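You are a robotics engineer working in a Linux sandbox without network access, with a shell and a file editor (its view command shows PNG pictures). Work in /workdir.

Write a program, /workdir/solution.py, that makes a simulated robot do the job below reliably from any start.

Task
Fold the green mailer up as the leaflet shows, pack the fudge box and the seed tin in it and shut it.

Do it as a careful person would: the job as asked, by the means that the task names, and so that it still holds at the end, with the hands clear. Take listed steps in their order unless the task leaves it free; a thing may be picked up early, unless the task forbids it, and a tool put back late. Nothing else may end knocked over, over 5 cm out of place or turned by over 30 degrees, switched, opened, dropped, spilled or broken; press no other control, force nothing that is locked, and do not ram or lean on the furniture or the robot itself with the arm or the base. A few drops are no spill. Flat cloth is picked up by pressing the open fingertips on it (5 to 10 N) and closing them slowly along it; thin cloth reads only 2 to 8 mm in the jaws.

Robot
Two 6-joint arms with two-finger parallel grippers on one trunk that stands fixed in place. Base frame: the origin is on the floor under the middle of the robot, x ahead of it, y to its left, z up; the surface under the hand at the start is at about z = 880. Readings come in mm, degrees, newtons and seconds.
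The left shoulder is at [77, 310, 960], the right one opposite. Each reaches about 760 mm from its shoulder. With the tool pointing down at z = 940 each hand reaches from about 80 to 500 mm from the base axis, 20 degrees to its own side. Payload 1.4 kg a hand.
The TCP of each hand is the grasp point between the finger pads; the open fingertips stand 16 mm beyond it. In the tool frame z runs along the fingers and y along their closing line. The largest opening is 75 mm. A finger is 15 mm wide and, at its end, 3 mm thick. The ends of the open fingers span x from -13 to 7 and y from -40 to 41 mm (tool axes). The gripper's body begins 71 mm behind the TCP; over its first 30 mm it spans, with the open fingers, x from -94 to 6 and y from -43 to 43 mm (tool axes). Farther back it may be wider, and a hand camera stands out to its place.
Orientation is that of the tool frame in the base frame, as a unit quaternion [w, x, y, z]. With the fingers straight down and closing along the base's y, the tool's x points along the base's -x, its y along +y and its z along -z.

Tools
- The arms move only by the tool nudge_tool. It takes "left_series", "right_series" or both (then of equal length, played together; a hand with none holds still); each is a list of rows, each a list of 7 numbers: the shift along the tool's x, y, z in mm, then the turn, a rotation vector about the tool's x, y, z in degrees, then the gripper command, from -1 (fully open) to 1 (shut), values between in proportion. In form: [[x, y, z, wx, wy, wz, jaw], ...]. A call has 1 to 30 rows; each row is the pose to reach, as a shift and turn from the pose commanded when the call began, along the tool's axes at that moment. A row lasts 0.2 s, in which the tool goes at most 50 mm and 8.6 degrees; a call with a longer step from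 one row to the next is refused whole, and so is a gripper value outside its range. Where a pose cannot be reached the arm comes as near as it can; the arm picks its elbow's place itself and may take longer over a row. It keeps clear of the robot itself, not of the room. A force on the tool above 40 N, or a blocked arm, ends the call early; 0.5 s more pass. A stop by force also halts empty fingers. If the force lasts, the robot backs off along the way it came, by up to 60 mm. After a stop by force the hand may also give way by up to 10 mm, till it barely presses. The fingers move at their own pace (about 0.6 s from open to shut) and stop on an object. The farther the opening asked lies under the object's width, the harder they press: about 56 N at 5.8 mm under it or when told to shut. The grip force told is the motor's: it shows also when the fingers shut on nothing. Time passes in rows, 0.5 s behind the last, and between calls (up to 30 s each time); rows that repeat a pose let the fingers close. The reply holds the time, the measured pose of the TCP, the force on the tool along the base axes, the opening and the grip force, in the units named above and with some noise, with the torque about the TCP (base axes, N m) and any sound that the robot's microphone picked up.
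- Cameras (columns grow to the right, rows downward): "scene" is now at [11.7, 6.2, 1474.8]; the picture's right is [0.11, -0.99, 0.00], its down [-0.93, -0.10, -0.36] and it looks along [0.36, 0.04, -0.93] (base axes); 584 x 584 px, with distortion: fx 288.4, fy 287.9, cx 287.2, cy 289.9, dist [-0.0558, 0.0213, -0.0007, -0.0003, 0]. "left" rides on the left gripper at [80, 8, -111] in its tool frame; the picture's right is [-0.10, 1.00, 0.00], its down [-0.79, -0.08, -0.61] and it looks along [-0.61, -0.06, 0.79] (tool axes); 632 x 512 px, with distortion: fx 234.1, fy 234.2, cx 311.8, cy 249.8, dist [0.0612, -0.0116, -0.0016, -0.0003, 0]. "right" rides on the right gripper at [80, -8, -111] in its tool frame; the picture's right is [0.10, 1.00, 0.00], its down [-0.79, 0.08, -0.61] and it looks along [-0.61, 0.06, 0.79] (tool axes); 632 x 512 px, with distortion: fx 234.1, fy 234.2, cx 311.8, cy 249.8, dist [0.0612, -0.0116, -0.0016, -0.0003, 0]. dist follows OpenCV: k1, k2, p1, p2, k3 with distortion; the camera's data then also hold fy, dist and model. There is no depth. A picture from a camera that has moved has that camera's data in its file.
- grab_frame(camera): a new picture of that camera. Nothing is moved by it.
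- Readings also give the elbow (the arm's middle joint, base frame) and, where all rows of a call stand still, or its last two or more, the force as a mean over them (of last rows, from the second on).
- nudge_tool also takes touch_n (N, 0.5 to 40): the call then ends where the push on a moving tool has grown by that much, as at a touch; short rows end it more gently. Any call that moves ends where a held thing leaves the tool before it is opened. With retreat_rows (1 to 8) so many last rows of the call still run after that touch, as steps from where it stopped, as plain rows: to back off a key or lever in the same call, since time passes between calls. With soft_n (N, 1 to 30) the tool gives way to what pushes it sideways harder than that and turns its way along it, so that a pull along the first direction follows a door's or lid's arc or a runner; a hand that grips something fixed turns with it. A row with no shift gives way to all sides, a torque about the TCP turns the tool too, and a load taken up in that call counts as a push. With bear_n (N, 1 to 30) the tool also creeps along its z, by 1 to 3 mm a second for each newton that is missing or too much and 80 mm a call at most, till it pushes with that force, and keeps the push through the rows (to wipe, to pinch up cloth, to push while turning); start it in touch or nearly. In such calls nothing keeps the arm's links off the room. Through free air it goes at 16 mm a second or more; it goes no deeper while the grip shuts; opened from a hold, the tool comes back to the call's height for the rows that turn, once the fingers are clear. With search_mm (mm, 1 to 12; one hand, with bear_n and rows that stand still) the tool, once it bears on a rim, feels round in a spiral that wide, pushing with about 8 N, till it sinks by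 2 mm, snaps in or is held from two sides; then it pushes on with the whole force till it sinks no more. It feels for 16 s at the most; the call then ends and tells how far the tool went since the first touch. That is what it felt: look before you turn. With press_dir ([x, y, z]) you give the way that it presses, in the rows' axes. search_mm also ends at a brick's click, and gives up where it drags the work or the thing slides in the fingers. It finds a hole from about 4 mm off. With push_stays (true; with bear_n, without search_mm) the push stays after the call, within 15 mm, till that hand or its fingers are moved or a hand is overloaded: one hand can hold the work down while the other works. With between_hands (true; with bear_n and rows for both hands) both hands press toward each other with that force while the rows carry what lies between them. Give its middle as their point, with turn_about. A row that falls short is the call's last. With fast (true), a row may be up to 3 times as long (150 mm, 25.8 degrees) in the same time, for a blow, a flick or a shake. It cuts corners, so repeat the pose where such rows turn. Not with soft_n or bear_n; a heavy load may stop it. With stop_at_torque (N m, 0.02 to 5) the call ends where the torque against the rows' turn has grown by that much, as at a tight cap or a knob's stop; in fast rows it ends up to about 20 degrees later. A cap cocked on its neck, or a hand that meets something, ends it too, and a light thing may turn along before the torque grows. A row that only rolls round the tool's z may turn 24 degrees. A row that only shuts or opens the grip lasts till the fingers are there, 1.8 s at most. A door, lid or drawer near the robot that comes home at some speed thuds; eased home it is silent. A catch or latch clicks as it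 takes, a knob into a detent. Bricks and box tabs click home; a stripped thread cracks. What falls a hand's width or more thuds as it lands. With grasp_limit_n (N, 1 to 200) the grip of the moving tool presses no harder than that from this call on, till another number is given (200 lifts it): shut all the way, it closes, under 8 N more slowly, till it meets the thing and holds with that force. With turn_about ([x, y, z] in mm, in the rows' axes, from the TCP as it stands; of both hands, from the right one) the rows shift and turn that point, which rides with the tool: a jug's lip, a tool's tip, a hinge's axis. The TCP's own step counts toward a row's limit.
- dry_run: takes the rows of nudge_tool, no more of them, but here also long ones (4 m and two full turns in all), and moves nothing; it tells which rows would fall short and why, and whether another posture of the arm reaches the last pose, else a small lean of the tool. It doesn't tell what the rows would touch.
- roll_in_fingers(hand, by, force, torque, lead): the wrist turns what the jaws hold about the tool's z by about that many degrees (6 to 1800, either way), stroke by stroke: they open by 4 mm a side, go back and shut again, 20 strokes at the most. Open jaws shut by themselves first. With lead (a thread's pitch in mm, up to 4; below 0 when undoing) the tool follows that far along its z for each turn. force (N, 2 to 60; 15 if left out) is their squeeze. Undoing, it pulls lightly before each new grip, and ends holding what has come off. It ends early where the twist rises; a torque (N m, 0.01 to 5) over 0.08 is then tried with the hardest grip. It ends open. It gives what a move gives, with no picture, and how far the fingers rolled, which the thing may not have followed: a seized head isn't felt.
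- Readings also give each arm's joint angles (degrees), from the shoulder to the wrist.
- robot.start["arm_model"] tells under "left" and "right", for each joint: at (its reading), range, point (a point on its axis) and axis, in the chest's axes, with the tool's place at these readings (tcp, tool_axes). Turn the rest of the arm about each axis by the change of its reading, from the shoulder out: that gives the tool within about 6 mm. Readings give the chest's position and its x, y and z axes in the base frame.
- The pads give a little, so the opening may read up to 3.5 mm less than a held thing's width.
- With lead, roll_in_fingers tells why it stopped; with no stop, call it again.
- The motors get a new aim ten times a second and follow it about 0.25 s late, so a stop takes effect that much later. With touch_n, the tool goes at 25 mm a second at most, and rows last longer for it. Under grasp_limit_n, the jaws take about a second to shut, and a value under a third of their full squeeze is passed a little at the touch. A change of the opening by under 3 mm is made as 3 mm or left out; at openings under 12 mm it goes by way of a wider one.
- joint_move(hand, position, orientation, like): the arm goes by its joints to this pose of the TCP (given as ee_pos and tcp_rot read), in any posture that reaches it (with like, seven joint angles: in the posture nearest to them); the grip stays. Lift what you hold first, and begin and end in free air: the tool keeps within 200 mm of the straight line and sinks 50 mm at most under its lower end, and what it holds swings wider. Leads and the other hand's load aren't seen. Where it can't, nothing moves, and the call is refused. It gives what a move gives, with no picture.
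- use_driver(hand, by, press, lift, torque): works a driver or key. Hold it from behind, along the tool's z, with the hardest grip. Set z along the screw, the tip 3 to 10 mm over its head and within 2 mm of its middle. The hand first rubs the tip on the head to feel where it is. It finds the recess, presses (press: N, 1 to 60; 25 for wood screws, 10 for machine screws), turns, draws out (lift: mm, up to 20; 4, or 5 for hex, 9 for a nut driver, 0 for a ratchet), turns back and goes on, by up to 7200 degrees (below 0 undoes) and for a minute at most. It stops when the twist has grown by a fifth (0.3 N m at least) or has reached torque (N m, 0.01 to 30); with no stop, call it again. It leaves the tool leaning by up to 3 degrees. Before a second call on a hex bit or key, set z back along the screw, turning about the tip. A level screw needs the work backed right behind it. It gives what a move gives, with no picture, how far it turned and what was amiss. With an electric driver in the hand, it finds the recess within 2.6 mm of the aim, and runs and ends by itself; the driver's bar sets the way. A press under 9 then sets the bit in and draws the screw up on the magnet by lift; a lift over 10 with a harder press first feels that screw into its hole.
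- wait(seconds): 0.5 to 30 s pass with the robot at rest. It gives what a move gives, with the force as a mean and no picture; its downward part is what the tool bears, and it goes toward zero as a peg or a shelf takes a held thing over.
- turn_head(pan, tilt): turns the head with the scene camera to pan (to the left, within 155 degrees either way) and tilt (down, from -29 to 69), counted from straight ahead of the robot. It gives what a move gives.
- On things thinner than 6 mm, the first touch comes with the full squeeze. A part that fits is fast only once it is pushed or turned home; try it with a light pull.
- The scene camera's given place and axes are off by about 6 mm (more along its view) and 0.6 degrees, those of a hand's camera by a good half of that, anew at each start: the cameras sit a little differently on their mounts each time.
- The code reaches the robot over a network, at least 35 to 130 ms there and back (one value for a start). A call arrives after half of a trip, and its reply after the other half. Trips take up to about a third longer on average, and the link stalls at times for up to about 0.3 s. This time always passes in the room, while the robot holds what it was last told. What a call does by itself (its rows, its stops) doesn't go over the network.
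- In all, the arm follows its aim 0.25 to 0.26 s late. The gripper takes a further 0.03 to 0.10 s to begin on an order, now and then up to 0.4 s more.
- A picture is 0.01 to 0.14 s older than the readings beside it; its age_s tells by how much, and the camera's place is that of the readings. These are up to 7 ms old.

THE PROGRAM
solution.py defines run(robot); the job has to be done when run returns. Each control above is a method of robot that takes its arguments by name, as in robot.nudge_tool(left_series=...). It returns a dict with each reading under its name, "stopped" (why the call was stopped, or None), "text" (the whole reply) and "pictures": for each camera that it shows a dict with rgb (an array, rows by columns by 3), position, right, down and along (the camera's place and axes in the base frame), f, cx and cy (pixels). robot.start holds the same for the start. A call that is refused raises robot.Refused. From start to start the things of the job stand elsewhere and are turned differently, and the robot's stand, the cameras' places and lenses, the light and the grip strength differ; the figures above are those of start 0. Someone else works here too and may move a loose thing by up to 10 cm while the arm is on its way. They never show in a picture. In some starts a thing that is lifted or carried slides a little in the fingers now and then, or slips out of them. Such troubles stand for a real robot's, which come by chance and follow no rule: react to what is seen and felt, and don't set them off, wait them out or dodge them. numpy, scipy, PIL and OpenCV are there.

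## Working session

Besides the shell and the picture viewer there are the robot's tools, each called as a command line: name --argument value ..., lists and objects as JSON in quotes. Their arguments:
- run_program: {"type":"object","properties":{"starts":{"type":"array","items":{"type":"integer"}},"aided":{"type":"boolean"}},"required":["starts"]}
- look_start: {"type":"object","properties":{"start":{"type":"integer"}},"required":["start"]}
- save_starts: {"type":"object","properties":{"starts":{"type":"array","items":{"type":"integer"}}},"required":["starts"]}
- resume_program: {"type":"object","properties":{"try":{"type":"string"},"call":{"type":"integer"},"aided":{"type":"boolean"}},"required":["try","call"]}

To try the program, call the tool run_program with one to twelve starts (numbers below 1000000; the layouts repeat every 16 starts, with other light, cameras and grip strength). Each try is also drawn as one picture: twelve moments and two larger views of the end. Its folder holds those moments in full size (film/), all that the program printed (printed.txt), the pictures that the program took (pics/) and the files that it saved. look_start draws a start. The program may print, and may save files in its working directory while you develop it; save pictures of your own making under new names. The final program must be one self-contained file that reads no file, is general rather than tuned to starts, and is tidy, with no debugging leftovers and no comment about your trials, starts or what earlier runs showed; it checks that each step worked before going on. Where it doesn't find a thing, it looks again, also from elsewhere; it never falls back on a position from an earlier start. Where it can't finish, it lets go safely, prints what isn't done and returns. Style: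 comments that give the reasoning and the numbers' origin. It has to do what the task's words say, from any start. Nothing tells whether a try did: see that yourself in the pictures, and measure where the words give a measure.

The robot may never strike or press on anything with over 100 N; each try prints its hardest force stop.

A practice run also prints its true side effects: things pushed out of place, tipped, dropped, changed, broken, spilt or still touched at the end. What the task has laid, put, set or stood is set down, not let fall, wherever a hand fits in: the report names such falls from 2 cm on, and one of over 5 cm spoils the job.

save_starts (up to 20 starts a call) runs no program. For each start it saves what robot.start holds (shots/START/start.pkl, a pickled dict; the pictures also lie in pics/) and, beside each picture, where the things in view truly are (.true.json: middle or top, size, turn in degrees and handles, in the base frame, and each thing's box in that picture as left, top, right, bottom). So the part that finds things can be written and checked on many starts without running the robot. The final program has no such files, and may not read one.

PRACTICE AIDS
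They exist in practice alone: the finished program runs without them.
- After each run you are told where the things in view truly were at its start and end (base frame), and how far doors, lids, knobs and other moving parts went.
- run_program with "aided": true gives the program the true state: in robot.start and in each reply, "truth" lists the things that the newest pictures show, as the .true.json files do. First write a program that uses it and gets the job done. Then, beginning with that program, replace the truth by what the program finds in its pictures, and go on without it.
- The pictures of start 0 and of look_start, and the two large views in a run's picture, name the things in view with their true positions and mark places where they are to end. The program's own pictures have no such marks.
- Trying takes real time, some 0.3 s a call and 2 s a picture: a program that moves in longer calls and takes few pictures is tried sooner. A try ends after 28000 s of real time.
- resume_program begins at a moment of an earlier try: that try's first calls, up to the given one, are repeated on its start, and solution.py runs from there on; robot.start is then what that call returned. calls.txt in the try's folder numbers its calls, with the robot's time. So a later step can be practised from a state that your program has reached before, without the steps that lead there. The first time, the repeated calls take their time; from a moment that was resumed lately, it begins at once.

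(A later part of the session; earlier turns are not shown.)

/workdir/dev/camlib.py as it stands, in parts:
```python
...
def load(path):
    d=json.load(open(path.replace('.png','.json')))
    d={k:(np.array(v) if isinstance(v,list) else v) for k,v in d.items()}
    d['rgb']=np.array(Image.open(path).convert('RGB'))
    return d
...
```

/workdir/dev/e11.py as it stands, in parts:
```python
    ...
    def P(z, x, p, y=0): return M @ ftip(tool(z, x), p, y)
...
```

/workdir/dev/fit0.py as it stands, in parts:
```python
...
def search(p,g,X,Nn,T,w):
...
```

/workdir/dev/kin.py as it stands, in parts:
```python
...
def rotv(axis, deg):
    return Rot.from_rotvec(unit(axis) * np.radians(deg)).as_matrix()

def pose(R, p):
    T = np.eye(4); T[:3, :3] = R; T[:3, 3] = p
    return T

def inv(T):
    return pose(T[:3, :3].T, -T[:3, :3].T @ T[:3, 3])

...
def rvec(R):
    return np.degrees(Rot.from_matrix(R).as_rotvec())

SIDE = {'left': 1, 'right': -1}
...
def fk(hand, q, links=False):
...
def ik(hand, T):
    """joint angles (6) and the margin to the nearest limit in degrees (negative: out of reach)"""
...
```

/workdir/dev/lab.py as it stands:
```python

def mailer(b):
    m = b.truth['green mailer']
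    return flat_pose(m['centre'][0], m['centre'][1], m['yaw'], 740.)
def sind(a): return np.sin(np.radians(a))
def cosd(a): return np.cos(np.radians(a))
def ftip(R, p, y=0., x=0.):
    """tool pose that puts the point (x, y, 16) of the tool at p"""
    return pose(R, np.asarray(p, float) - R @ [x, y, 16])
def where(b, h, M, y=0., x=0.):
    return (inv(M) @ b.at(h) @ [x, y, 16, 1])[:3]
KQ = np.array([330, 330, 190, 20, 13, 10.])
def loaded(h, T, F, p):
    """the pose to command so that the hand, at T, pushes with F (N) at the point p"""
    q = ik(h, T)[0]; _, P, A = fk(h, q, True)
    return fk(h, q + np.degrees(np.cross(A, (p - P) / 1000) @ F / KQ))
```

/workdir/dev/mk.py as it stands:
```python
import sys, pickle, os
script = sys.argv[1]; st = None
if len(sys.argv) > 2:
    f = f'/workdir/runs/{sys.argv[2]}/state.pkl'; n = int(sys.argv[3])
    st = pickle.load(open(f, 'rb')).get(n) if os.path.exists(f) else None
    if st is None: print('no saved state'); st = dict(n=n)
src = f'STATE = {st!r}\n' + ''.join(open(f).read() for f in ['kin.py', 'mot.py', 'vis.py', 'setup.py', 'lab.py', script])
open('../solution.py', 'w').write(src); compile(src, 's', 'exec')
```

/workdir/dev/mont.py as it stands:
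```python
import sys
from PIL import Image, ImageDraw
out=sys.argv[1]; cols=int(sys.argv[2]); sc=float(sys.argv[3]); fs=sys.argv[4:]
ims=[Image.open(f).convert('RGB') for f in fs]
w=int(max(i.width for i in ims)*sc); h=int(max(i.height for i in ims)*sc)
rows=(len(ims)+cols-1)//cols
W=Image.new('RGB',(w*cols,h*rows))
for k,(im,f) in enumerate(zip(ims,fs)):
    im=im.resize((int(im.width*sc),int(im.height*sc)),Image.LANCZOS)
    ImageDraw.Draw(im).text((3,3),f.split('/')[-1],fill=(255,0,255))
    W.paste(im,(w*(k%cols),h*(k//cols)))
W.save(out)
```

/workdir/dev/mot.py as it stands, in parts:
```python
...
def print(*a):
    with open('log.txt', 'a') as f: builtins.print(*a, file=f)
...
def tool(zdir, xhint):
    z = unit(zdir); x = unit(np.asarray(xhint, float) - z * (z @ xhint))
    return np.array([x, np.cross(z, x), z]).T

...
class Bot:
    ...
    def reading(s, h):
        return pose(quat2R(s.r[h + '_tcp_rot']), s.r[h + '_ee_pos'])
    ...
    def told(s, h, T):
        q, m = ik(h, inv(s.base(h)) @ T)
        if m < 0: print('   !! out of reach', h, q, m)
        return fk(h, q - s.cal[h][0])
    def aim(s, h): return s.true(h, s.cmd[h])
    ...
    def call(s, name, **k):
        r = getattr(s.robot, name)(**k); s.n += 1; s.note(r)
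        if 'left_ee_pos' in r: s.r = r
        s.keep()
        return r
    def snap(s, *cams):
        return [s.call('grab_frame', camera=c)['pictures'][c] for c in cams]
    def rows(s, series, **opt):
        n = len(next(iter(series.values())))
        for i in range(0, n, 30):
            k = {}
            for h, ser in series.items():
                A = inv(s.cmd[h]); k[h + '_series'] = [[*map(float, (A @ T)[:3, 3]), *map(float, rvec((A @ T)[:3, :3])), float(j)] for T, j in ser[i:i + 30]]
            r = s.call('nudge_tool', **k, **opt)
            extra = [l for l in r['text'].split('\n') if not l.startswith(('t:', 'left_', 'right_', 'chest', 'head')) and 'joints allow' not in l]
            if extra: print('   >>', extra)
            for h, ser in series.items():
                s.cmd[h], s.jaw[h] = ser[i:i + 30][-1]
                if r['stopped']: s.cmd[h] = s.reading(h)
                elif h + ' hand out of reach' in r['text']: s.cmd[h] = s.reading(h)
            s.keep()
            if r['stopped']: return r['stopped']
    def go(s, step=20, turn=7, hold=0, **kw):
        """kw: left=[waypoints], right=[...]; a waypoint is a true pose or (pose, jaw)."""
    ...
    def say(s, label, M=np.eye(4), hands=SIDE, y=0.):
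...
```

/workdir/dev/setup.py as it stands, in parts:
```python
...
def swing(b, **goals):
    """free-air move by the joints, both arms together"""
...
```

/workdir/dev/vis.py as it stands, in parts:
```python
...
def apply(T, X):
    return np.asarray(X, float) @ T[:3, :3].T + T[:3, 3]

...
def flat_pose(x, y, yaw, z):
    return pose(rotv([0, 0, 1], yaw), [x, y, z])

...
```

```bash
cd /workdir/runs/015_start0; cat log.txt
```

```text
[98 102.8] up r:[  24.3 -115.7   33.4] d[-1.8 17.7  2.2] F[ 3 -8 -3] w75.0 M[414, 105, 742] -79.0 0 FW=34.0
[99 103.8] up r:[ 22.1 -99.2  45.2] d[ 1.1  1.  -2. ] F[ 3 -3  0] w74.5 M[414, 105, 741] -79.0 0 FW=12.3
[100 106.0] released r:[  26.  -139.5   15.3] d[-2.  -0.5 -0.3] F[-3  4 -1] w74.5 M[414, 105, 741] -79.0 0 FW=12.3
[101 108.6] waited r:[  26.  -139.6   15.3] d[-2.  -0.4 -0.3] F[-2  4  0] w74.5 M[414, 105, 741] -79.0 0 FW=12.3
[103 111.2] under r:[  34.1 -128.6    1.6] d[-0.1  4.6  0.4] F[ 2 -6  4] w0.0 M[414, 105, 741] -79.0 0 FW=7.4
[104 114.0] fold 70 r:[  34.2 -106.3   43.3] d[-0.2 20.1  6.1] F[  1 -10   2] w0.0 M[414, 105, 741] -79.0 0 FW=48.9
[105 115.8] back r:[  33.9 -126.1   12.4] d[ 0.1 10.   2.3] F[ 0 -4  4] w0.0 M[414, 105, 741] -79.0 0 FW=16.9
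[106 119.6] fold 95 r:[ 34.8 -87.5  54.2] d[-0.8 24.3 -0. ] F[  3 -10   8] w0.0 M[414, 105, 741] -79.0 0 FW=69.0
[107 121.8] back r:[  34.9 -118.7   20.5] d[-0.9  4.1 -1.3] F[1 0 2] w0.0 M[414, 105, 741] -79.0 0 FW=32.0
[108 125.6] fold 120 r:[ 36.8 -56.4  49.4] d[-2.8 15.9 -0.7] F[ 2 -8  2] w0.0 M[414, 105, 741] -79.0 0 FW=99.4
[109 127.8] back r:[  35.6 -103.5   38.8] d[-1.6  1.7 -0. ] F[-3  4 -2] w0.0 M[414, 105, 741] -79.0 0 FW=53.2
   >> ['right hand out of reach, approached as far as the arm can: row 16 (row 16: the arm would meet the other arm; short by 7.0 mm and 2.0 degrees)']
[110 131.6] fold 145 r:[ 37.1 -40.8  43.2] d[0. 0. 0.] F[ 3 -8  4] w0.0 M[414, 104, 741] -79.0 0 FW=119.4
   >> ['right hand out of reach, approached as far as the arm can: row 1 (row 1: the arm would meet the other arm; short by 21.0 mm and 1.0 degrees)']
[111 132.4] back r:[ 37.1 -40.8  43.2] d[0. 0. 0.] F[ 3 -8  3] w0.0 M[414, 104, 741] -79.0 0 FW=119.4
   >> ['right hand out of reach, approached as far as the arm can: row 12 (row 12: the arm would meet the other arm; short by 7.0 mm and 2.0 degrees)']
[112 135.4] fold 170 r:[ 34.8 -32.4  39.7] d[0. 0. 0.] F[ 2 -6  3] w0.0 M[414, 104, 741] -79.0 0 FW=129.5
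   >> ['right hand out of reach, approached as far as the arm can: row 1 (row 1: the arm would meet the other arm; short by 17.0 mm and 1.0 degrees)']
[113 136.2] back r:[ 34.9 -32.3  39.6] d[0. 0. 0.] F[ 1 -7  2] w0.0 M[414, 104, 741] -79.0 0 FW=129.5
[114 139.8] waited r:[ 34.9 -32.2  39.6] d[-0.  -0.1 -0. ] F[ 1 -6  2] w0.0 M[414, 104, 741] -79.0 0 FW=129.8
```

```bash
cd /workdir/dev; cat >> lab.py <<'E'
def J(w): return 1 - 2 * w / 75
class Frame:
    def __init__(s, M): s.M = M
    def __call__(s, h, p, z, x, y=0., F=None, w=None):
        T = s.M @ ftip(tool(z, np.array(x, float)), p, y)
        if F is not None: T = loaded(h, T, s.M[:3, :3] @ F, apply(s.M, p))
        return T if w is None else (T, J(w))
U, V, Z = np.eye(3)
E
cat > e12.py <<'E'

def run(robot):
    b = Bot(robot); M = mailer(b); W = Frame(M)
    b.go(right=[W('right', [34, -64 - 56 * cosd(a), 56 * sind(a) - 4], [-0.3, 0.1, -1], U) for a in (110, 90, 70, 50)] + [W('right', [34, -125, 45], [0, 0.1, -1], U)], step=15); b.say('released', M, ['right'])
    b.call('wait', seconds=3); b.say('waited', M, ['right'])
    b.snap('right')
    b.go(left=[W('left', [16, 38, 10], [0.7, -0.3, -1], -U), W('left', [-120, 60, 80], [0.7, -0.3, -1], -U)],
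         right=[W('right', [34, -125, 80], -Z, U, w=45), W('right', [30, -64, 80], -Z, U)], step=25)
    b.go(right=[W('right', [30, -64, 30], -Z, U)]); b.go(right=[W('right', [30, -64, 30], -Z, U, w=0)]); b.say('pinched', M, ['right'])
    G = flat_pose(400, 130, -55, 740.)
    b.go(left=[Frame(G)('left', [-112, 230, 90], -Z, U, w=75)], right=[Frame(G)('right', [30, -64, 30], -Z, U)], step=25); b.say('moved', G, ['right'])
    b.go(right=[Frame(G)('right', [30, -64, 30], -Z, U, w=30)]); b.go(right=[Frame(G)('right', [30, -64, 85], -Z, U)]); b.say('off', G, ['right'])
    b.snap('left', 'scene')
E
python3 mk.py e12.py 015_start0 115
```

```text
(no output)
```

resume_program --try "015_start0" --call 115 --aided true

```text
start 0: the program ran to its end; ended at 155 s after 11 calls; force stops 0; side effects: none; picture: runs/016_start0/film.png
truly, at the start (base frame, mm): green mailer middle [352.0, 92.0, 741.0], turned -76.0 degrees; fudge box middle [465.0, -228.0, 759.0], turned 94.0 degrees; green mailer inside top [356.0, 93.0, 743.0], turned -76.0 degrees; seed tin middle [565.0, -226.0, 758.0], turned 87.0 degrees; coffee bean beaker middle [390.0, -600.0, 920.0], turned 90.0 degrees; sponge middle [535.0, -505.0, 896.0]; green mailer left inner wall middle [299.0, 298.0, 741.0], turned to 0.0 degrees (shut 90.0, open 0.0); green mailer left wall top middle [308.0, 263.0, 741.0], turned to 0.0 degrees (shut 90.0, open 0.0); green mailer left outer wall middle [317.0, 229.0, 741.0], turned to 0.0 degrees (shut 90.0, open 0.0); green mailer left back ear middle [413.0, 247.0, 741.0], turned to 0.0 degrees (shut 90.0, open 0.0); green mailer left front ear middle [224.0, 198.0, 741.0], turned to -0.0 degrees (shut 90.0, open 0.0); green mailer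 left lid wing middle [513.0, 259.0, 741.0], turned to 0.0 degrees (shut 90.0, open 0.0); gift board middle [515.0, -227.0, 744.0], turned 91.0 degrees
truly, at the end (base frame, mm): green mailer middle [414.0, 104.0, 742.0], turned -79.0 degrees; green mailer inside top [418.0, 105.0, 743.0], turned -79.0 degrees; seed tin middle [565.0, -226.0, 758.0], turned 87.0 degrees; green mailer front wall middle [339.0, 90.0, 772.0], turned to 71.3 degrees (shut 90.0, open 0.0); green mailer left back ear middle [484.0, 255.0, 742.0], turned to 0.0 degrees (shut 90.0, open 0.0); green mailer left outer wall middle [387.0, 243.0, 742.0], turned to 0.0 degrees (shut 90.0, open 0.0); green mailer left wall top middle [380.0, 278.0, 742.0], turned to -0.0 degrees (shut 90.0, open 0.0); green mailer right front ear middle [364.0, -43.0, 771.0], turned to 0.0 degrees (shut 90.0, open 0.0); green mailer left inner wall middle [374.0, 313.0, 742.0], turned to -0.0 degrees (shut 90.0, open 0.0); green mailer left lid wing middle [585.0, 261.0, 742.0], turned to 0.0 degrees (shut 90.0, open 0.0); green mailer right outer wall middle [441.0, -34.0, 742.0], turned to 0.0 degrees (shut 90.0, open 0.0); green mailer left front ear middle [313.0, 222.0, 771.0], turned to 0.0 degrees (shut 90.0, open 0.0); green mailer back wall middle [511.0, 123.0, 742.0], turned to -0.0 degrees (shut 90.0, open 0.0); green mailer right wall top middle [448.0, -69.0, 742.0], turned to -0.0 degrees (shut 90.0, open 0.0); green mailer right back ear middle [536.0, -9.0, 742.0], turned to 0.0 degrees (shut 90.0, open 0.0); green mailer lid middle [607.0, 142.0, 741.0], turned to 0.0 degrees (shut 90.0, open 0.0)
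truly, parts that move: green mailer left inner wall turns from 90 (shut) to 0 (open) degrees: 0 at the start, 0 to 0 on the way, -0 at the end; green mailer left wall top turns from 90 (shut) to 0 (open) degrees: 0 at the start, 0 to 0 on the way, -0 at the end; green mailer left outer wall turns from 90 (shut) to 0 (open) degrees: 0 at the start, 0 to 0 on the way, 0 at the end; green mailer left back ear turns from 90 (shut) to 0 (open) degrees: 0 at the start, 0 to 0 on the way, 0 at the end; green mailer left front ear turns from 90 (shut) to 0 (open) degrees: -0 at the start, -0 to -0 on the way, 0 at the end; green mailer left lid wing turns from 90 (shut) to 0 (open) degrees: 0 at the start, 0 to 0 on the way, 0 at the end; green mailer front wall turns from 90 (shut) to 0 (open) degrees: 26.6 at the start, 7.4 to 129.8 on the way, 71.3 at the end; green mailer back wall turns from 90 (shut) to 0 (open) degrees: 0 at the start, 0 to 0 on the way, -0 at the end
```

```bash
cd /workdir/runs/016_start0; cat log.txt; python3 ../../dev/mont.py /workdir/v/a.png 3 0.8 $(ls pics/*.png | tail -3)
```

```text
[116 142.7] released r:[  31.7 -108.9   41.4] d[  2.3 -16.1   3.6] F[ 4 -4  1] w0.0 M[414, 104, 741] -79.0 0 FW=75.0
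[117 146.2] waited r:[  31.5 -108.9   41.4] d[  2.5 -16.1   3.6] F[ 4 -1  0] w0.0 M[414, 104, 741] -79.0 0 FW=75.0
[121 151.1] pinched r:[ 28.7 -48.9  27.2] d[  1.3 -15.1   2.8] F[ 0  0 -2] w0.0 M[414, 104, 742] -79.0 0 FW=71.3
   !! out of reach left [  -1.3   51.1   67.1   82.9   63.3 -122.3] -4.326197853688839
   !! out of reach left [  -1.4   51.5   65.9   84.4   65.4 -129.2] -11.177537563614635
   !! out of reach left [  -1.6   51.8   65.    85.4   67.6 -135.9] -17.91712557551108
   !! out of reach left [  -1.9   52.    64.5   86.1   69.9 -142.6] -24.573011060164816
   !! out of reach left [  -2.1   51.9   64.2   86.3   72.2 -149.2] -31.173646127911184
   !! out of reach left [  -2.4   51.7   64.3   86.2   74.5 -155.7] -37.74698543688194
   !! out of reach left [  -2.8   51.3   64.6   85.6   76.7 -162.3] -44.3197234548569
   !! out of reach left [  -3.2   50.8   65.2   84.8   78.8 -168.9] -50.91660229971697
   !! out of reach left [  -3.7   50.2   65.9   83.6   80.9 -175.6] -57.559737835181835
   !! out of reach left [ -4.2  49.5  66.8  82.1  82.8 177.7] -59.73206584786567
   !! out of reach left [ -4.8  48.8  67.8  80.4  84.6 170.9] -52.944014639468094
   !! out of reach left [ -5.4  48.1  68.9  78.4  86.2 164.1] -46.06600260945643
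   !! out of reach left [ -6.1  47.4  70.   76.2  87.5 157.1] -39.093201852281396
   !! out of reach left [ -6.9  46.7  71.1  73.9  88.6 150. ] -32.02646433409009
   !! out of reach left [ -7.7  46.   72.1  71.5  89.5 142.9] -24.872418673744704
   !! out of reach left [ -8.5  45.4  73.   69.   90.  135.6] -17.643152150670687
   !! out of reach left [ -9.4  45.   73.8  66.4  90.3 128.4] -10.355408259364083
   !! out of reach left [-10.4  44.7  74.5  64.   90.3 121. ] -3.029301944912376
   >> ['left hand out of reach, approached as far as the arm can: row 6 (row 6: joint 6 at its end (1 is at the shoulder); short by 6.0 mm and 7.0 degrees)']
[122 152.9] moved r:[ 35.3 -48.9  28.4] d[ -5.3 -15.1   1.6] F[0 0 0] w0.0 M[414, 104, 742] -79.0 0 FW=71.3
[124 155.2] off r:[ 34.4 -51.7  82.5] d[ -4.4 -12.3   2.5] F[ 2 -1 -1] w29.9 M[414, 104, 742] -79.0 0 FW=71.3
```

View /workdir/v/a.png

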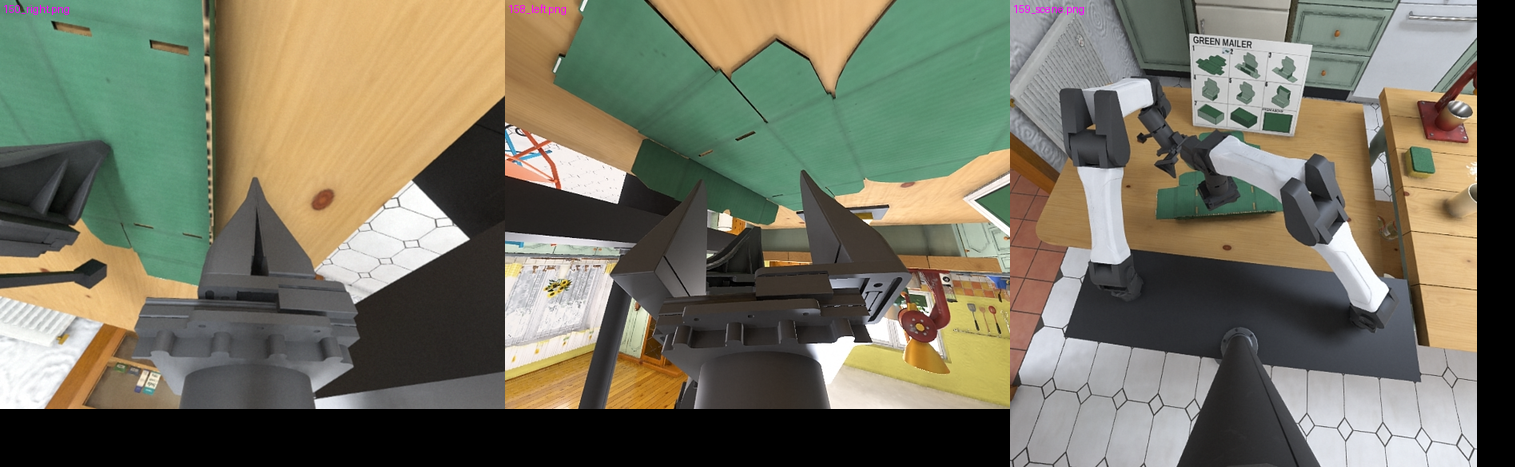

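```bash
cd /workdir/dev; cat > e13.py <<'E'

def run(robot):
    b = Bot(robot); rng = np.random.default_rng(0); out = []
    def rand(h, lo, hi, lean):
        while True:
            z = rotv([*rng.normal(size=2), 0], rng.uniform(0, lean)) @ -Z
            T = ftip(tool(z, np.array([*rng.normal(size=2), 0])), rng.uniform(lo, hi))
            if ik(h, T)[1] > 8: return T
    def shift(T, d): return pose(np.eye(3), d) @ T
    def dry(ways):
        k = {}
        for h, w in ways.items():
            q0, q1 = ik(h, b.cmd[h])[0], ik(h, w[0])[0]
            ways[h] = w = [fk(h, q0 + (q1 - q0) * t) for t in (.25, .5, .75)] + w
            A = inv(b.cmd[h]); k[h + '_series'] = [[*map(float, (A @ T)[:3, 3]), *map(float, rvec((A @ T)[:3, :3])), 1.] for T in w]
        try: r = robot.dry_run(**k)
        except robot.Refused as e: r = dict(text='REFUSED ' + str(e))
        out.append((ways, r['text'], [k for k in r])); pickle.dump(out, open('dry.pkl', 'wb'))
    for i in range(70):
        T = rand('right', [380, -300, 742], [400, 100, 830], 45)
        w = [shift(T, [-12 * k, 0, 0]) for k in range(22)]
        dry({'right': [T for T in w if ik('right', T)[1] > 1]})
    for i in range(130):
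        A = rand('left', [330, 230, 742], [520, 260, 900], 55); B = rand('right', [330, -130, 742], [480, -100, 900], 55)
        if A[1, 2] > 0.3 or B[1, 2] < -0.3: continue
        w = [(shift(A, [0, -8 * k, 0]), shift(B, [0, 6 * k, 0])) for k in range(26)]
        w = [p for p in w if ik('left', p[0])[1] > 1 and ik('right', p[1])[1] > 1]
        dry({'left': [p[0] for p in w], 'right': [p[1] for p in w]})
    print(time.time() - b.t0)
E
python3 mk.py e13.py
```

```text
(no output)
```

run_program --starts '[0]' --aided true

```text
start 0: the program ran to its end; ended at 17 s after 164 calls; force stops 0; side effects: none; picture: runs/017_start0/film.png
truly, at the start (base frame, mm): green mailer middle [352.0, 92.0, 741.0], turned -76.0 degrees; fudge box middle [465.0, -228.0, 759.0], turned 94.0 degrees; green mailer inside top [356.0, 93.0, 743.0], turned -76.0 degrees; seed tin middle [565.0, -226.0, 758.0], turned 87.0 degrees; coffee bean beaker middle [390.0, -600.0, 920.0], turned 90.0 degrees; sponge middle [535.0, -505.0, 896.0]; green mailer left inner wall middle [299.0, 298.0, 741.0], turned to 0.0 degrees (shut 90.0, open 0.0); green mailer left wall top middle [308.0, 263.0, 741.0], turned to 0.0 degrees (shut 90.0, open 0.0); green mailer left outer wall middle [317.0, 229.0, 741.0], turned to 0.0 degrees (shut 90.0, open 0.0); green mailer left back ear middle [413.0, 247.0, 741.0], turned to 0.0 degrees (shut 90.0, open 0.0); green mailer left front ear middle [224.0, 198.0, 741.0], turned to -0.0 degrees (shut 90.0, open 0.0); green mailer left lid wing middle [513.0, 259.0, 741.0], turned to 0.0 degrees (shut 90.0, open 0.0); gift board middle [515.0, -227.0, 744.0], turned 91.0 degrees
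truly, at the end (base frame, mm): green mailer middle [352.0, 92.0, 741.0], turned -76.0 degrees; fudge box middle [465.0, -228.0, 759.0], turned 94.0 degrees; green mailer inside top [356.0, 93.0, 743.0], turned -76.0 degrees; seed tin middle [565.0, -226.0, 758.0], turned 87.0 degrees; coffee bean beaker middle [390.0, -600.0, 920.0], turned 90.0 degrees; sponge middle [535.0, -505.0, 896.0]; green mailer left inner wall middle [299.0, 298.0, 741.0], turned to 0.0 degrees (shut 90.0, open 0.0); green mailer left wall top middle [308.0, 263.0, 741.0], turned to 0.0 degrees (shut 90.0, open 0.0); green mailer left outer wall middle [317.0, 229.0, 741.0], turned to 0.0 degrees (shut 90.0, open 0.0); green mailer left back ear middle [413.0, 247.0, 741.0], turned to 0.0 degrees (shut 90.0, open 0.0); green mailer left front ear middle [224.0, 198.0, 741.0], turned to -0.0 degrees (shut 90.0, open 0.0); green mailer left lid wing middle [513.0, 259.0, 741.0], turned to 0.0 degrees (shut 90.0, open 0.0); gift board middle [515.0, -227.0, 744.0], turned 91.0 degrees
truly, parts that move: green mailer left inner wall turns from 90 (shut) to 0 (open) degrees: 0 at the start, 0 to 0 on the way, 0 at the end; green mailer left wall top turns from 90 (shut) to 0 (open) degrees: 0 at the start, 0 to 0 on the way, 0 at the end; green mailer left outer wall turns from 90 (shut) to 0 (open) degrees: 0 at the start, 0 to 0 on the way, 0 at the end; green mailer left back ear turns from 90 (shut) to 0 (open) degrees: 0 at the start, 0 to 0 on the way, 0 at the end; green mailer left front ear turns from 90 (shut) to 0 (open) degrees: -0 at the start, -0 to -0 on the way, -0 at the end; green mailer left lid wing turns from 90 (shut) to 0 (open) degrees: 0 at the start, 0 to 0 on the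 way, 0 at the end
```

```bash
cd /workdir/runs/017_start0; cat log.txt; tail -3 calls.txt; python3 -c "
import pickle
o=pickle.load(open('dry.pkl','rb')); print(len(o), o[0][2])
for i in (0,1,2,75,76,77): print(i,o[i][1][:600],'\n')"
```

```text
113.8558087348938
162 16.7 s dry_run
163 16.9 s dry_run
164 17.0 s dry_run
164 ['stopped', 'text', 'right hand would fall short', 'truth', 'pictures']
0 right hand would fall short: row 19, 20, 21, 22, 23, 24, 25 (row 19: the arm would meet the robot's body; short by 13.0 mm and 0.0 degrees; no clear posture reaches the last pose from here) 

1 right hand would fall short: row 14, 15, 16, 17, 18, 19, 20, 21, 22, 23, 24, 25 (row 14: the arm would meet the robot's body; short by 3.0 mm and 0.0 degrees; no clear posture reaches the last pose from here) 

2 right hand would fall short: row 17, 18, 19, 20, 21, 22, 23, 24, 25 (row 17: the arm would meet the robot's body; short by 13.0 mm and 0.0 degrees; no clear posture reaches the last pose from here) 

75 every row is in reach 

76 every row is in reach 

77 every row is in reach 
```

```bash
cd /workdir/dev; cat > clear.py <<'E'

def hull(h, T):
    """spheres (centres, radii) that cover a hand with shut fingers, its camera, wrist and forearm"""
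    s = SIDE[h]
    own = [(0, 0, 12, 6), (-4, 0, -4, 11), (-10, 0, -22, 16), (-17, 0, -42, 23), (87, 8 * s, -121, 22), (45, 0, -135, 12),
           (-44, 0, -105, 32), (-44, 0, -135, 32), (-44, 0, -166, 35)] + [(x, y, -76, 17) for x in (-78, -44, -10) for y in (-28, 0, 28)]
    own = np.array(own, float); P = fk(h, ik(h, T)[0], True)[1]
    arm = [P[4], P[3]] + [P[3] + (P[2] - P[3]) * t for t in (.2, .4, .6)]
    return np.vstack([own[:, :3] @ T[:3, :3].T + T[:3, 3], arm]), np.concatenate([own[:, 3], [35] * 5])

def gap_between(A, B):
    (a, r), (c, t) = hull('left', A), hull('right', B)
    d = np.linalg.norm(a[:, None] - c, axis=2) - r[:, None] - t
    return d.min(), np.unravel_index(d.argmin(), d.shape)

def gap_to_plate(h, T):
    a, r = hull(h, T)
    d = np.linalg.norm(np.maximum(np.abs(a - [32, 0, 883]) - [113, 420, 10], 0), axis=1) - r
    return d.min(), d.argmin()
E
cat > t3.py <<'E'
import pickle,re
exec(open('kin.py').read()+open('clear.py').read())
np.set_printoptions(precision=0, suppress=True, linewidth=200)
o=pickle.load(open('../runs/017_start0/dry.pkl','rb'))
A=[];B=[];ok=[]
for w,t,_ in o:
    m=re.search(r'\(row (\d+): ([^;]*);',t)
    if len(w)==1:
        if m and 'body' in m[2] and int(m[1])>4:
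            k=int(m[1])-1; g=gap_to_plate('right',w['right'][k]); T=w['right'][k]; A.append((round(g[0]),int(g[1]),*hull('right',T)[0][g[1]][[0,2]].round()))
    else:
        ms=re.findall(r'\(row (\d+): ([^;]*);',t)
        if ms:
            k,why=min((int(a),b) for a,b in ms); k-=1
            if 'other' in why and k>3: g=gap_between(w['left'][k],w['right'][k]); B.append((round(g[0]),*map(int,g[1])))
        elif 'every' in t: ok.append(round(min(gap_between(a,b)[0] for a,b in zip(w['left'],w['right']))))
print(' '.join('%d/%d/%d,%d'%a for a in sorted(A))); print(' '.join('%d/%d,%d'%b for b in sorted(B))); print(sorted(ok))
E
python3 t3.py
```

```text
-22/4/74,887 -22/4/86,890 -22/4/95,893 -22/4/115,892 -22/4/118,889 -22/4/128,893 -22/4/130,891 -19/4/146,896 -17/4/92,898 -11/4/156,876 -9/4/72,906 -9/4/96,906 -8/18/172,893 -7/4/91,908 -7/4/159,869 -5/4/139,910 -2/4/164,866 3/11/165,897 4/4/169,863 4/11/165,899 6/4/121,921 6/8/169,927 8/4/121,923 9/4/168,852 9/4/171,855 10/4/115,925 10/11/171,899 11/4/131,926 12/4/123,927 12/11/174,899 12/15/174,887 13/4/119,928 13/4/174,852 14/15/174,904 15/15/161,921 17/4/183,894 17/15/179,895 18/4/133,933 19/17/173,915 21/4/176,843 21/11/183,869 22/11/181,909 22/11/184,868 22/17/181,906 23/17/185,900 24/11/185,868 25/4/132,940 25/11/187,882 26/4/183,922 27/11/188,899 27/17/189,887 30/17/192,886 31/11/190,857 32/9/193,869 34/4/167,821 34/17/196,878 36/17/198,867 37/15/198,863 38/15/199,903 39/5/188,847 39/15/197,915 40/11/190,837 41/17/203,866 42/11/194,841 49/17/202,839 54/17/208,840
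-27/12,4 -18/13,4 -18/18,4 -16/4,12 -4/2,12 -4/12,17 -4/15,9 0/11,17 1/1,11 4/15,11 11/15,11 12/4,8 19/11,9 21/0,18 22/15,7 23/9,17 38/18,17 43/10,11 56/8,9 56/9,18
[-58, -54, -53, -52, -49, -49, -49, -47, -46, -44, -40, -38, -38, -38, -36, -35, -34, -34, -33, -30, -28, -27, -27, -26, -26, -25, -24, -23, -21, -20, -19, -19, -17, -17, -15, -13, -13, -12, -11, -7, -4, -3, -2, 2, 4, 8, 9, 12, 14, 15, 16, 17, 18, 32, 34, 39, 41, 46, 55, 55, 62, 63, 66, 66, 67, 72, 87, 100, 111, 125, 133, 140, 140, 158]
```

```bash
cd /workdir/dev; python3 - <<'E'
s=open('mot.py').read()
s=s.replace("""        n = len(next(iter(series.values())))
""","""        n = len(next(iter(series.values())))
        now = lambda h, i: series[h][i][0] if h in series else s.cmd[h]
        s.gaps = (min(gap_between(now('left', i), now('right', i))[0] for i in range(n)), min(gap_to_plate(h, T)[0] for h in series for T, _ in series[h]),
                  min(ik(h, T)[1] for h in series for T, _ in series[h]))
        if s.gaps[0] < 50 or s.gaps[1] < 50 or s.gaps[2] < 5: print('   gaps arm/plate/joint', np.round(s.gaps))
""")
s=s.replace("        if m < 0: print('   !! out of reach', h, q, m)\n","        if m < -1: raise ValueError(f'out of reach {h} {q} {m}')\n")
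open('mot.py','w').write(s)
s=open('mk.py').read().replace("'kin.py', ","'kin.py', 'clear.py', ");open('mk.py','w').write(s)
E
cat > e14.py <<'E'

def run(robot):
    b = Bot(robot); M = mailer(b); W = Frame(M); b.cmd['right'] = b.reading('right')
    zr = [-0.5, 0, -1]; say = lambda l: b.say(l, M, ['right'])
    def arc(a, off, r=54): return W('right', [60, -64 - r * cosd(a) - off * sind(a), r * sind(a) - off * cosd(a)], zr, U)
    zl = [0.8, 0, -1]
    b.go(left=[W('left', [16, 38, 10], [0.7, -0.3, -1], -U), W('left', [-70, 20, 10], zl, -U), W('left', [-70, 20, 1], zl, -U, F=[0, 0, -18])], right=[arc(55, 4)])
    for top, hold in ((160, 0), (160, 5)):
        b.go(right=[arc(a, 4 - (a - 55) / 8) for a in range(55, top + 1, 10)], step=25); say('folded')
        if hold: b.call('wait', seconds=hold); say('held')
        b.go(right=[arc(a, 4) for a in range(top - 10, 54, -15)], step=25); say('released')
    b.go(right=[arc(70, 4, 80), arc(115, 0, 80), arc(115, 0)], step=25)
    for low in (55, 20):
        b.go(right=[arc(a, -4 - (100 - a) / 8) for a in range(100, low - 1, -10)], step=25); say('opened')
        b.go(right=[arc(a, -4) for a in range(low + 15, 116, 15)], step=25); say('released')
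E
python3 mk.py e14.py 016_start0 118
```

```text
(no output)
```

resume_program --try "016_start0" --call 118 --aided true

```text
start 0: the program ran to its end; ended at 173 s after 11 calls; force stops 0; side effects: gift box is still touched; picture: runs/018_start0/film.png
truly, at the start (base frame, mm): green mailer middle [352.0, 92.0, 741.0], turned -76.0 degrees; fudge box middle [465.0, -228.0, 759.0], turned 94.0 degrees; green mailer inside top [356.0, 93.0, 743.0], turned -76.0 degrees; seed tin middle [565.0, -226.0, 758.0], turned 87.0 degrees; coffee bean beaker middle [390.0, -600.0, 920.0], turned 90.0 degrees; sponge middle [535.0, -505.0, 896.0]; green mailer left inner wall middle [299.0, 298.0, 741.0], turned to 0.0 degrees (shut 90.0, open 0.0); green mailer left wall top middle [308.0, 263.0, 741.0], turned to 0.0 degrees (shut 90.0, open 0.0); green mailer left outer wall middle [317.0, 229.0, 741.0], turned to 0.0 degrees (shut 90.0, open 0.0); green mailer left back ear middle [413.0, 247.0, 741.0], turned to 0.0 degrees (shut 90.0, open 0.0); green mailer left front ear middle [224.0, 198.0, 741.0], turned to -0.0 degrees (shut 90.0, open 0.0); green mailer left lid wing middle [513.0, 259.0, 741.0], turned to 0.0 degrees (shut 90.0, open 0.0); gift board middle [515.0, -227.0, 744.0], turned 91.0 degrees
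truly, at the end (base frame, mm): green mailer middle [415.0, 104.0, 741.0], turned -79.0 degrees; fudge box middle [465.0, -228.0, 759.0], turned 94.0 degrees; green mailer inside top [419.0, 105.0, 743.0], turned -79.0 degrees; green mailer left outer wall middle [387.0, 243.0, 742.0], turned to 0.0 degrees (shut 90.0, open 0.0); green mailer right front ear middle [361.0, -44.0, 769.0], turned to -0.8 degrees (shut 90.0, open 0.0); green mailer front wall middle [335.0, 88.0, 770.0], turned to 61.8 degrees (shut 90.0, open 0.0); green mailer left wall top middle [381.0, 278.0, 742.0], turned to -0.0 degrees (shut 90.0, open 0.0); green mailer left back ear middle [485.0, 256.0, 742.0], turned to 0.0 degrees (shut 90.0, open 0.0); green mailer right outer wall middle [442.0, -34.0, 742.0], turned to 0.0 degrees (shut 90.0, open 0.0); green mailer left front ear middle [309.0, 221.0, 769.0], turned to -0.8 degrees (shut 90.0, open 0.0); green mailer back wall middle [512.0, 124.0, 742.0], turned to 0.0 degrees (shut 90.0, open 0.0); green mailer right wall top middle [449.0, -69.0, 742.0], turned to 0.0 degrees (shut 90.0, open 0.0); green mailer left inner wall middle [374.0, 312.0, 742.0], turned to -0.0 degrees (shut 90.0, open 0.0); green mailer right inner wall middle [456.0, -104.0, 742.0], turned to -0.0 degrees (shut 90.0, open 0.0); green mailer right back ear middle [537.0, -9.0, 742.0], turned to 0.0 degrees (shut 90.0, open 0.0); green mailer left lid wing middle [585.0, 262.0, 742.0], turned to 0.0 degrees (shut 90.0, open 0.0)
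truly, parts that move: green mailer left inner wall turns from 90 (shut) to 0 (open) degrees: 0 at the start, 0 to 0 on the way, -0 at the end; green mailer left wall top turns from 90 (shut) to 0 (open) degrees: 0 at the start, 0 to 0 on the way, -0 at the end; green mailer left outer wall turns from 90 (shut) to 0 (open) degrees: 0 at the start, 0 to 0 on the way, 0 at the end; green mailer left back ear turns from 90 (shut) to 0 (open) degrees: 0 at the start, 0 to 0 on the way, 0 at the end; green mailer left front ear turns from 90 (shut) to 0 (open) degrees: -0 at the start, -13.7 to -0 on the way, -0.8 at the end; green mailer left lid wing turns from 90 (shut) to 0 (open) degrees: 0 at the start, 0 to 0 on the way, 0 at the end; green mailer front wall turns from 90 (shut) to 0 (open) degrees: 129.8 at the start, 35.4 to 141.5 on the way, 61.8 at the end; green mailer back wall turns from 90 (shut) to 0 (open) degrees: 0 at the start, 0 to 0 on the way, 0 at the end
```

```bash
cd /workdir/runs/018_start0; cat log.txt
```

```text
[120 151.8] folded r:[ 58.7 -36.1  23. ] d[ 1.3 24.7 -7.9] F[ 2 -9 14] w0.0 M[414, 105, 741] -79.0 0 FW=140.5 LFE=-10.5 RFE=-10.5
[121 153.8] released r:[ 61.4 -95.2  43. ] d[-1.4  0.8  1.8] F[-2  4  0] w0.0 M[415, 104, 741] -79.0 0 FW=78.1 LFE=-0.9 RFE=-0.9
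[122 156.6] folded r:[ 58.5 -36.3  22.4] d[ 1.5 24.9 -7.3] F[  3 -10  13] w0.0 M[415, 104, 741] -79.0 0 FW=140.2 LFE=-10.2 RFE=-10.2
[123 162.2] held r:[ 58.5 -36.   22. ] d[ 1.5 24.5 -6.8] F[ 2 -7 12] w0.0 M[415, 104, 741] -79.0 0 FW=141.5 LFE=-13.7 RFE=-13.7
[124 164.2] released r:[ 61.  -95.8  43.3] d[-1.   1.3  1.5] F[-2  4 -2] w0.0 M[415, 104, 741] -79.0 0 FW=83.5 LFE=-0.8 RFE=-0.8
[126 167.7] opened r:[ 60.8 -81.   50.7] d[-0.8 -2.2  0.6] F[-2  4  0] w0.0 M[415, 104, 741] -79.0 0 FW=67.2 LFE=-0.8 RFE=-0.8
[127 169.1] released r:[ 61.4 -37.   47.8] d[-1.4 -0.5 -0.6] F[ 2 -6  1] w0.0 M[415, 104, 741] -79.0 0 FW=67.2 LFE=-0.8 RFE=-0.8
[128 171.5] opened r:[  60.  -104.2   32.6] d[ 0.  -5.7 -1. ] F[-1  5  0] w0.0 M[415, 104, 741] -79.0 0 FW=35.4 LFE=-0.8 RFE=-0.8
[129 173.3] released r:[ 62.1 -41.3  50.2] d[-2.1 -0.5 -0.8] F[ 2 -4  1] w0.0 M[415, 104, 741] -79.0 0 FW=61.8 LFE=-0.8 RFE=-0.8
```

```bash
cd /workdir/dev; cat > e15.py <<'E'

def run(robot):
    b = Bot(robot); M = mailer(b); W = Frame(M); zp = [0, 0.1, -1]
    b.go(left=[W('left', [-70, 20, 15], [0.8, 0, -1], -U), W('left', [-150, 60, 110], [0.3, 0, -1], -U)],
         right=[W('right', [50, -100, 80], -Z, U), W('right', [30, -72, 80], zp, U, w=40)], step=25)
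    b.go(right=[W('right', [30, -68, 30], zp, U)]); b.go(right=[W('right', [30, -68, 30], zp, U, w=0)]); b.say('pinched', M, ['right'])
    G = flat_pose(335, 130, -85, 740.)
    b.go(right=[Frame(G)('right', [30, -68, 30], zp, U)], step=15); b.say('moved', G, ['right'])
    b.go(right=[Frame(G)('right', [30, -68, 30], zp, U, w=30)]); b.go(right=[Frame(G)('right', [30, -72, 85], zp, U)]); b.say('off', G, ['right'])
    M = mailer(b); W = Frame(M)
    zh = [0, 0.15, -1]; zl = [0, -sind(6), -cosd(6)]; y = -37.5
    Q = lambda v, z, F=None: W('left', [-114, v, z], zl, U, y, F)
    swing(b, right=(W('right', [30, -35, 90], zh, U), 1), left=(Q(259, 40), -1))
    b.go(right=[W('right', [30, -35, 8], zh, U), W('right', [30, -35, 1], zh, U, F=[0, 0, -20])], left=[Q(259, 5), Q(259, -6)], step=15); b.say('hold', M, ['right'])
    say = lambda l: b.say(l, M, ['left'], y)
    say('down'); z0 = where(b, 'left', M, y)[2]; b.snap('left')
    b.go(left=[Q(252, z0, [0, -1, -4]), Q(252, z0, [0, -5, -5])], step=6); say('edge')
    v0 = where(b, 'left', M, y)[1]
    for a in (5, 15, 25, 35):
        w = a * 0.4
        b.go(left=[Q(v0 - 65 * (1 - cosd(w)) - 120 * (1 - cosd(w + a)), z0 + 65 * sind(w) + 120 * sind(w + a), [0, -4 * cosd(a), -4 * sind(a)])], step=10); say('up')
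    b.snap('left')
E
python3 mk.py e15.py 018_start0 124
```

```text
(no output)
```

resume_program --try "018_start0" --call 124 --aided true

```text
start 0: the program ran to its end; ended at 186 s after 15 calls; force stops 0; side effects: gift box is still touched; picture: runs/019_start0/film.png
truly, at the start (base frame, mm): green mailer middle [352.0, 92.0, 741.0], turned -76.0 degrees; fudge box middle [465.0, -228.0, 759.0], turned 94.0 degrees; green mailer inside top [356.0, 93.0, 743.0], turned -76.0 degrees; seed tin middle [565.0, -226.0, 758.0], turned 87.0 degrees; coffee bean beaker middle [390.0, -600.0, 920.0], turned 90.0 degrees; sponge middle [535.0, -505.0, 896.0]; green mailer left inner wall middle [299.0, 298.0, 741.0], turned to 0.0 degrees (shut 90.0, open 0.0); green mailer left wall top middle [308.0, 263.0, 741.0], turned to 0.0 degrees (shut 90.0, open 0.0); green mailer left outer wall middle [317.0, 229.0, 741.0], turned to 0.0 degrees (shut 90.0, open 0.0); green mailer left back ear middle [413.0, 247.0, 741.0], turned to 0.0 degrees (shut 90.0, open 0.0); green mailer left front ear middle [224.0, 198.0, 741.0], turned to -0.0 degrees (shut 90.0, open 0.0); green mailer left lid wing middle [513.0, 259.0, 741.0], turned to 0.0 degrees (shut 90.0, open 0.0); gift board middle [515.0, -227.0, 744.0], turned 91.0 degrees
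truly, at the end (base frame, mm): green mailer middle [341.0, 128.0, 741.0], turned -86.0 degrees; fudge box middle [465.0, -228.0, 759.0], turned 94.0 degrees; green mailer inside top [345.0, 128.0, 743.0], turned -86.0 degrees; seed tin middle [565.0, -226.0, 758.0], turned 87.0 degrees; green mailer front wall middle [270.0, 123.0, 773.0], turned to 81.8 degrees (shut 90.0, open 0.0); green mailer right front ear middle [280.0, -12.0, 772.0], turned to -0.8 degrees (shut 90.0, open 0.0); green mailer right outer wall middle [352.0, -13.0, 742.0], turned to 0.0 degrees (shut 90.0, open 0.0); green mailer left lid wing middle [529.0, 264.0, 742.0], turned to 0.2 degrees (shut 90.0, open 0.0); green mailer left back ear middle [429.0, 270.0, 742.0], turned to 0.0 degrees (shut 90.0, open 0.0); green mailer back wall middle [440.0, 135.0, 742.0], turned to 0.0 degrees (shut 90.0, open 0.0); green mailer left front ear middle [260.0, 257.0, 772.0], turned to -0.8 degrees (shut 90.0, open 0.0); green mailer lid middle [537.0, 143.0, 742.0], turned to -0.0 degrees (shut 90.0, open 0.0); green mailer right back ear middle [449.0, 1.0, 742.0], turned to 0.0 degrees (shut 90.0, open 0.0); green mailer left outer wall middle [331.0, 269.0, 742.0], turned to 0.0 degrees (shut 90.0, open 0.0); green mailer right inner wall middle [357.0, -84.0, 742.0], turned to -0.0 degrees (shut 90.0, open 0.0); green mailer tuck flap middle [631.0, 150.0, 742.0], turned to 0.1 degrees (shut 90.0, open 0.0)
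truly, parts that move: green mailer left inner wall turns from 90 (shut) to 0 (open) degrees: 0 at the start, 0 to 0 on the way, -0 at the end; green mailer left wall top turns from 90 (shut) to 0 (open) degrees: 0 at the start, 0 to 0 on the way, -0 at the end; green mailer left outer wall turns from 90 (shut) to 0 (open) degrees: 0 at the start, 0 to 0 on the way, 0 at the end; green mailer left back ear turns from 90 (shut) to 0 (open) degrees: 0 at the start, 0 to 0 on the way, 0 at the end; green mailer left front ear turns from 90 (shut) to 0 (open) degrees: -0 at the start, -13.7 to -0 on the way, -0.8 at the end; green mailer left lid wing turns from 90 (shut) to 0 (open) degrees: 0 at the start, 0 to 0.2 on the way, 0.2 at the end; green mailer front wall turns from 90 (shut) to 0 (open) degrees: 129.8 at the start, 75 to 141.5 on the way, 81.8 at the end; green mailer back wall turns from 90 (shut) to 0 (open) degrees: 0 at the start, 0 to 2.4 on the way, 0 at the end
```

```bash
cd /workdir/runs/019_start0; cat log.txt; python3 ../../dev/mont.py /workdir/v/a.png 3 0.8 $(ls pics/*.png | tail -2) $(ls film/*.png | tail -1)
```

```text
   gaps arm/plate/joint [ 46. 125.  24.]
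[127 168.7] pinched r:[ 30.5 -68.   30.4] d[-0.5 -0.  -0.4] F[-4  3  2] w2.0 M[414, 103, 742] -80.0 0 FW=84.5 LFE=-0.8 RFE=-0.8
[128 170.7] moved r:[ 30.  -64.3  30.3] d[-0.  -3.7 -0.3] F[ 5 -1  0] w2.0 M[341, 128, 742] -86.0 0 FW=83.5 LFE=-0.8 RFE=-0.8
[130 173.4] off r:[ 30.3 -70.3  82.4] d[-0.3 -1.7  2.6] F[ 3 -1  1] w30.1 M[341, 128, 742] -86.0 0 FW=83.5 LFE=-0.8 RFE=-0.8
[132 178.8] hold r:[ 32.7 -41.8  -3.6] d[ -1.1  -9.3 -15.2] F[-2  1 23] w0.0 M[341, 128, 741] -86.0 0 FW=81.8 LFE=-0.8 RFE=-0.8
[132 178.8] down l:[-111.6  259.    -1.6] d[-2.4 -0.  -4.4] F[0 3 8] w74.6 M[341, 128, 741] -86.0 0 FW=81.8 LFE=-0.8 RFE=-0.8
[134 180.7] edge l:[-110.9  255.7   -2.7] d[ -5.9 -29.5  -8.5] F[1 7 9] w75.0 M[341, 128, 741] -86.0 0 FW=81.8 LFE=-0.8 RFE=-0.8
[135 181.9] up l:[-111.9  251.5   11.4] d[ -1.8 -13.7   0.6] F[ 0 -4 -1] w75.0 M[341, 128, 741] -86.0 0 BW=2.4 FW=81.8 LFE=-0.8 L=1.7 RFE=-0.8
[136 183.3] up l:[-113.8  231.9   41.2] d[-0.4 -1.1  3.1] F[ 1  8 -1] w74.8 M[341, 128, 741] -86.0 0 FW=81.8 LFE=-0.8 RFE=-0.8
[137 184.8] up l:[-114.1  215.9   71.6] d[-0.5  1.2  2.7] F[0 2 0] w74.8 M[341, 128, 741] -86.0 0 FW=81.8 LFE=-0.8 RFE=-0.8
[138 186.3] up l:[-115.2  197.5   97.4] d[0.  0.2 2.8] F[0 8 0] w74.8 M[341, 128, 741] -86.0 0 FW=81.8 LFE=-0.8 RFE=-0.8
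```

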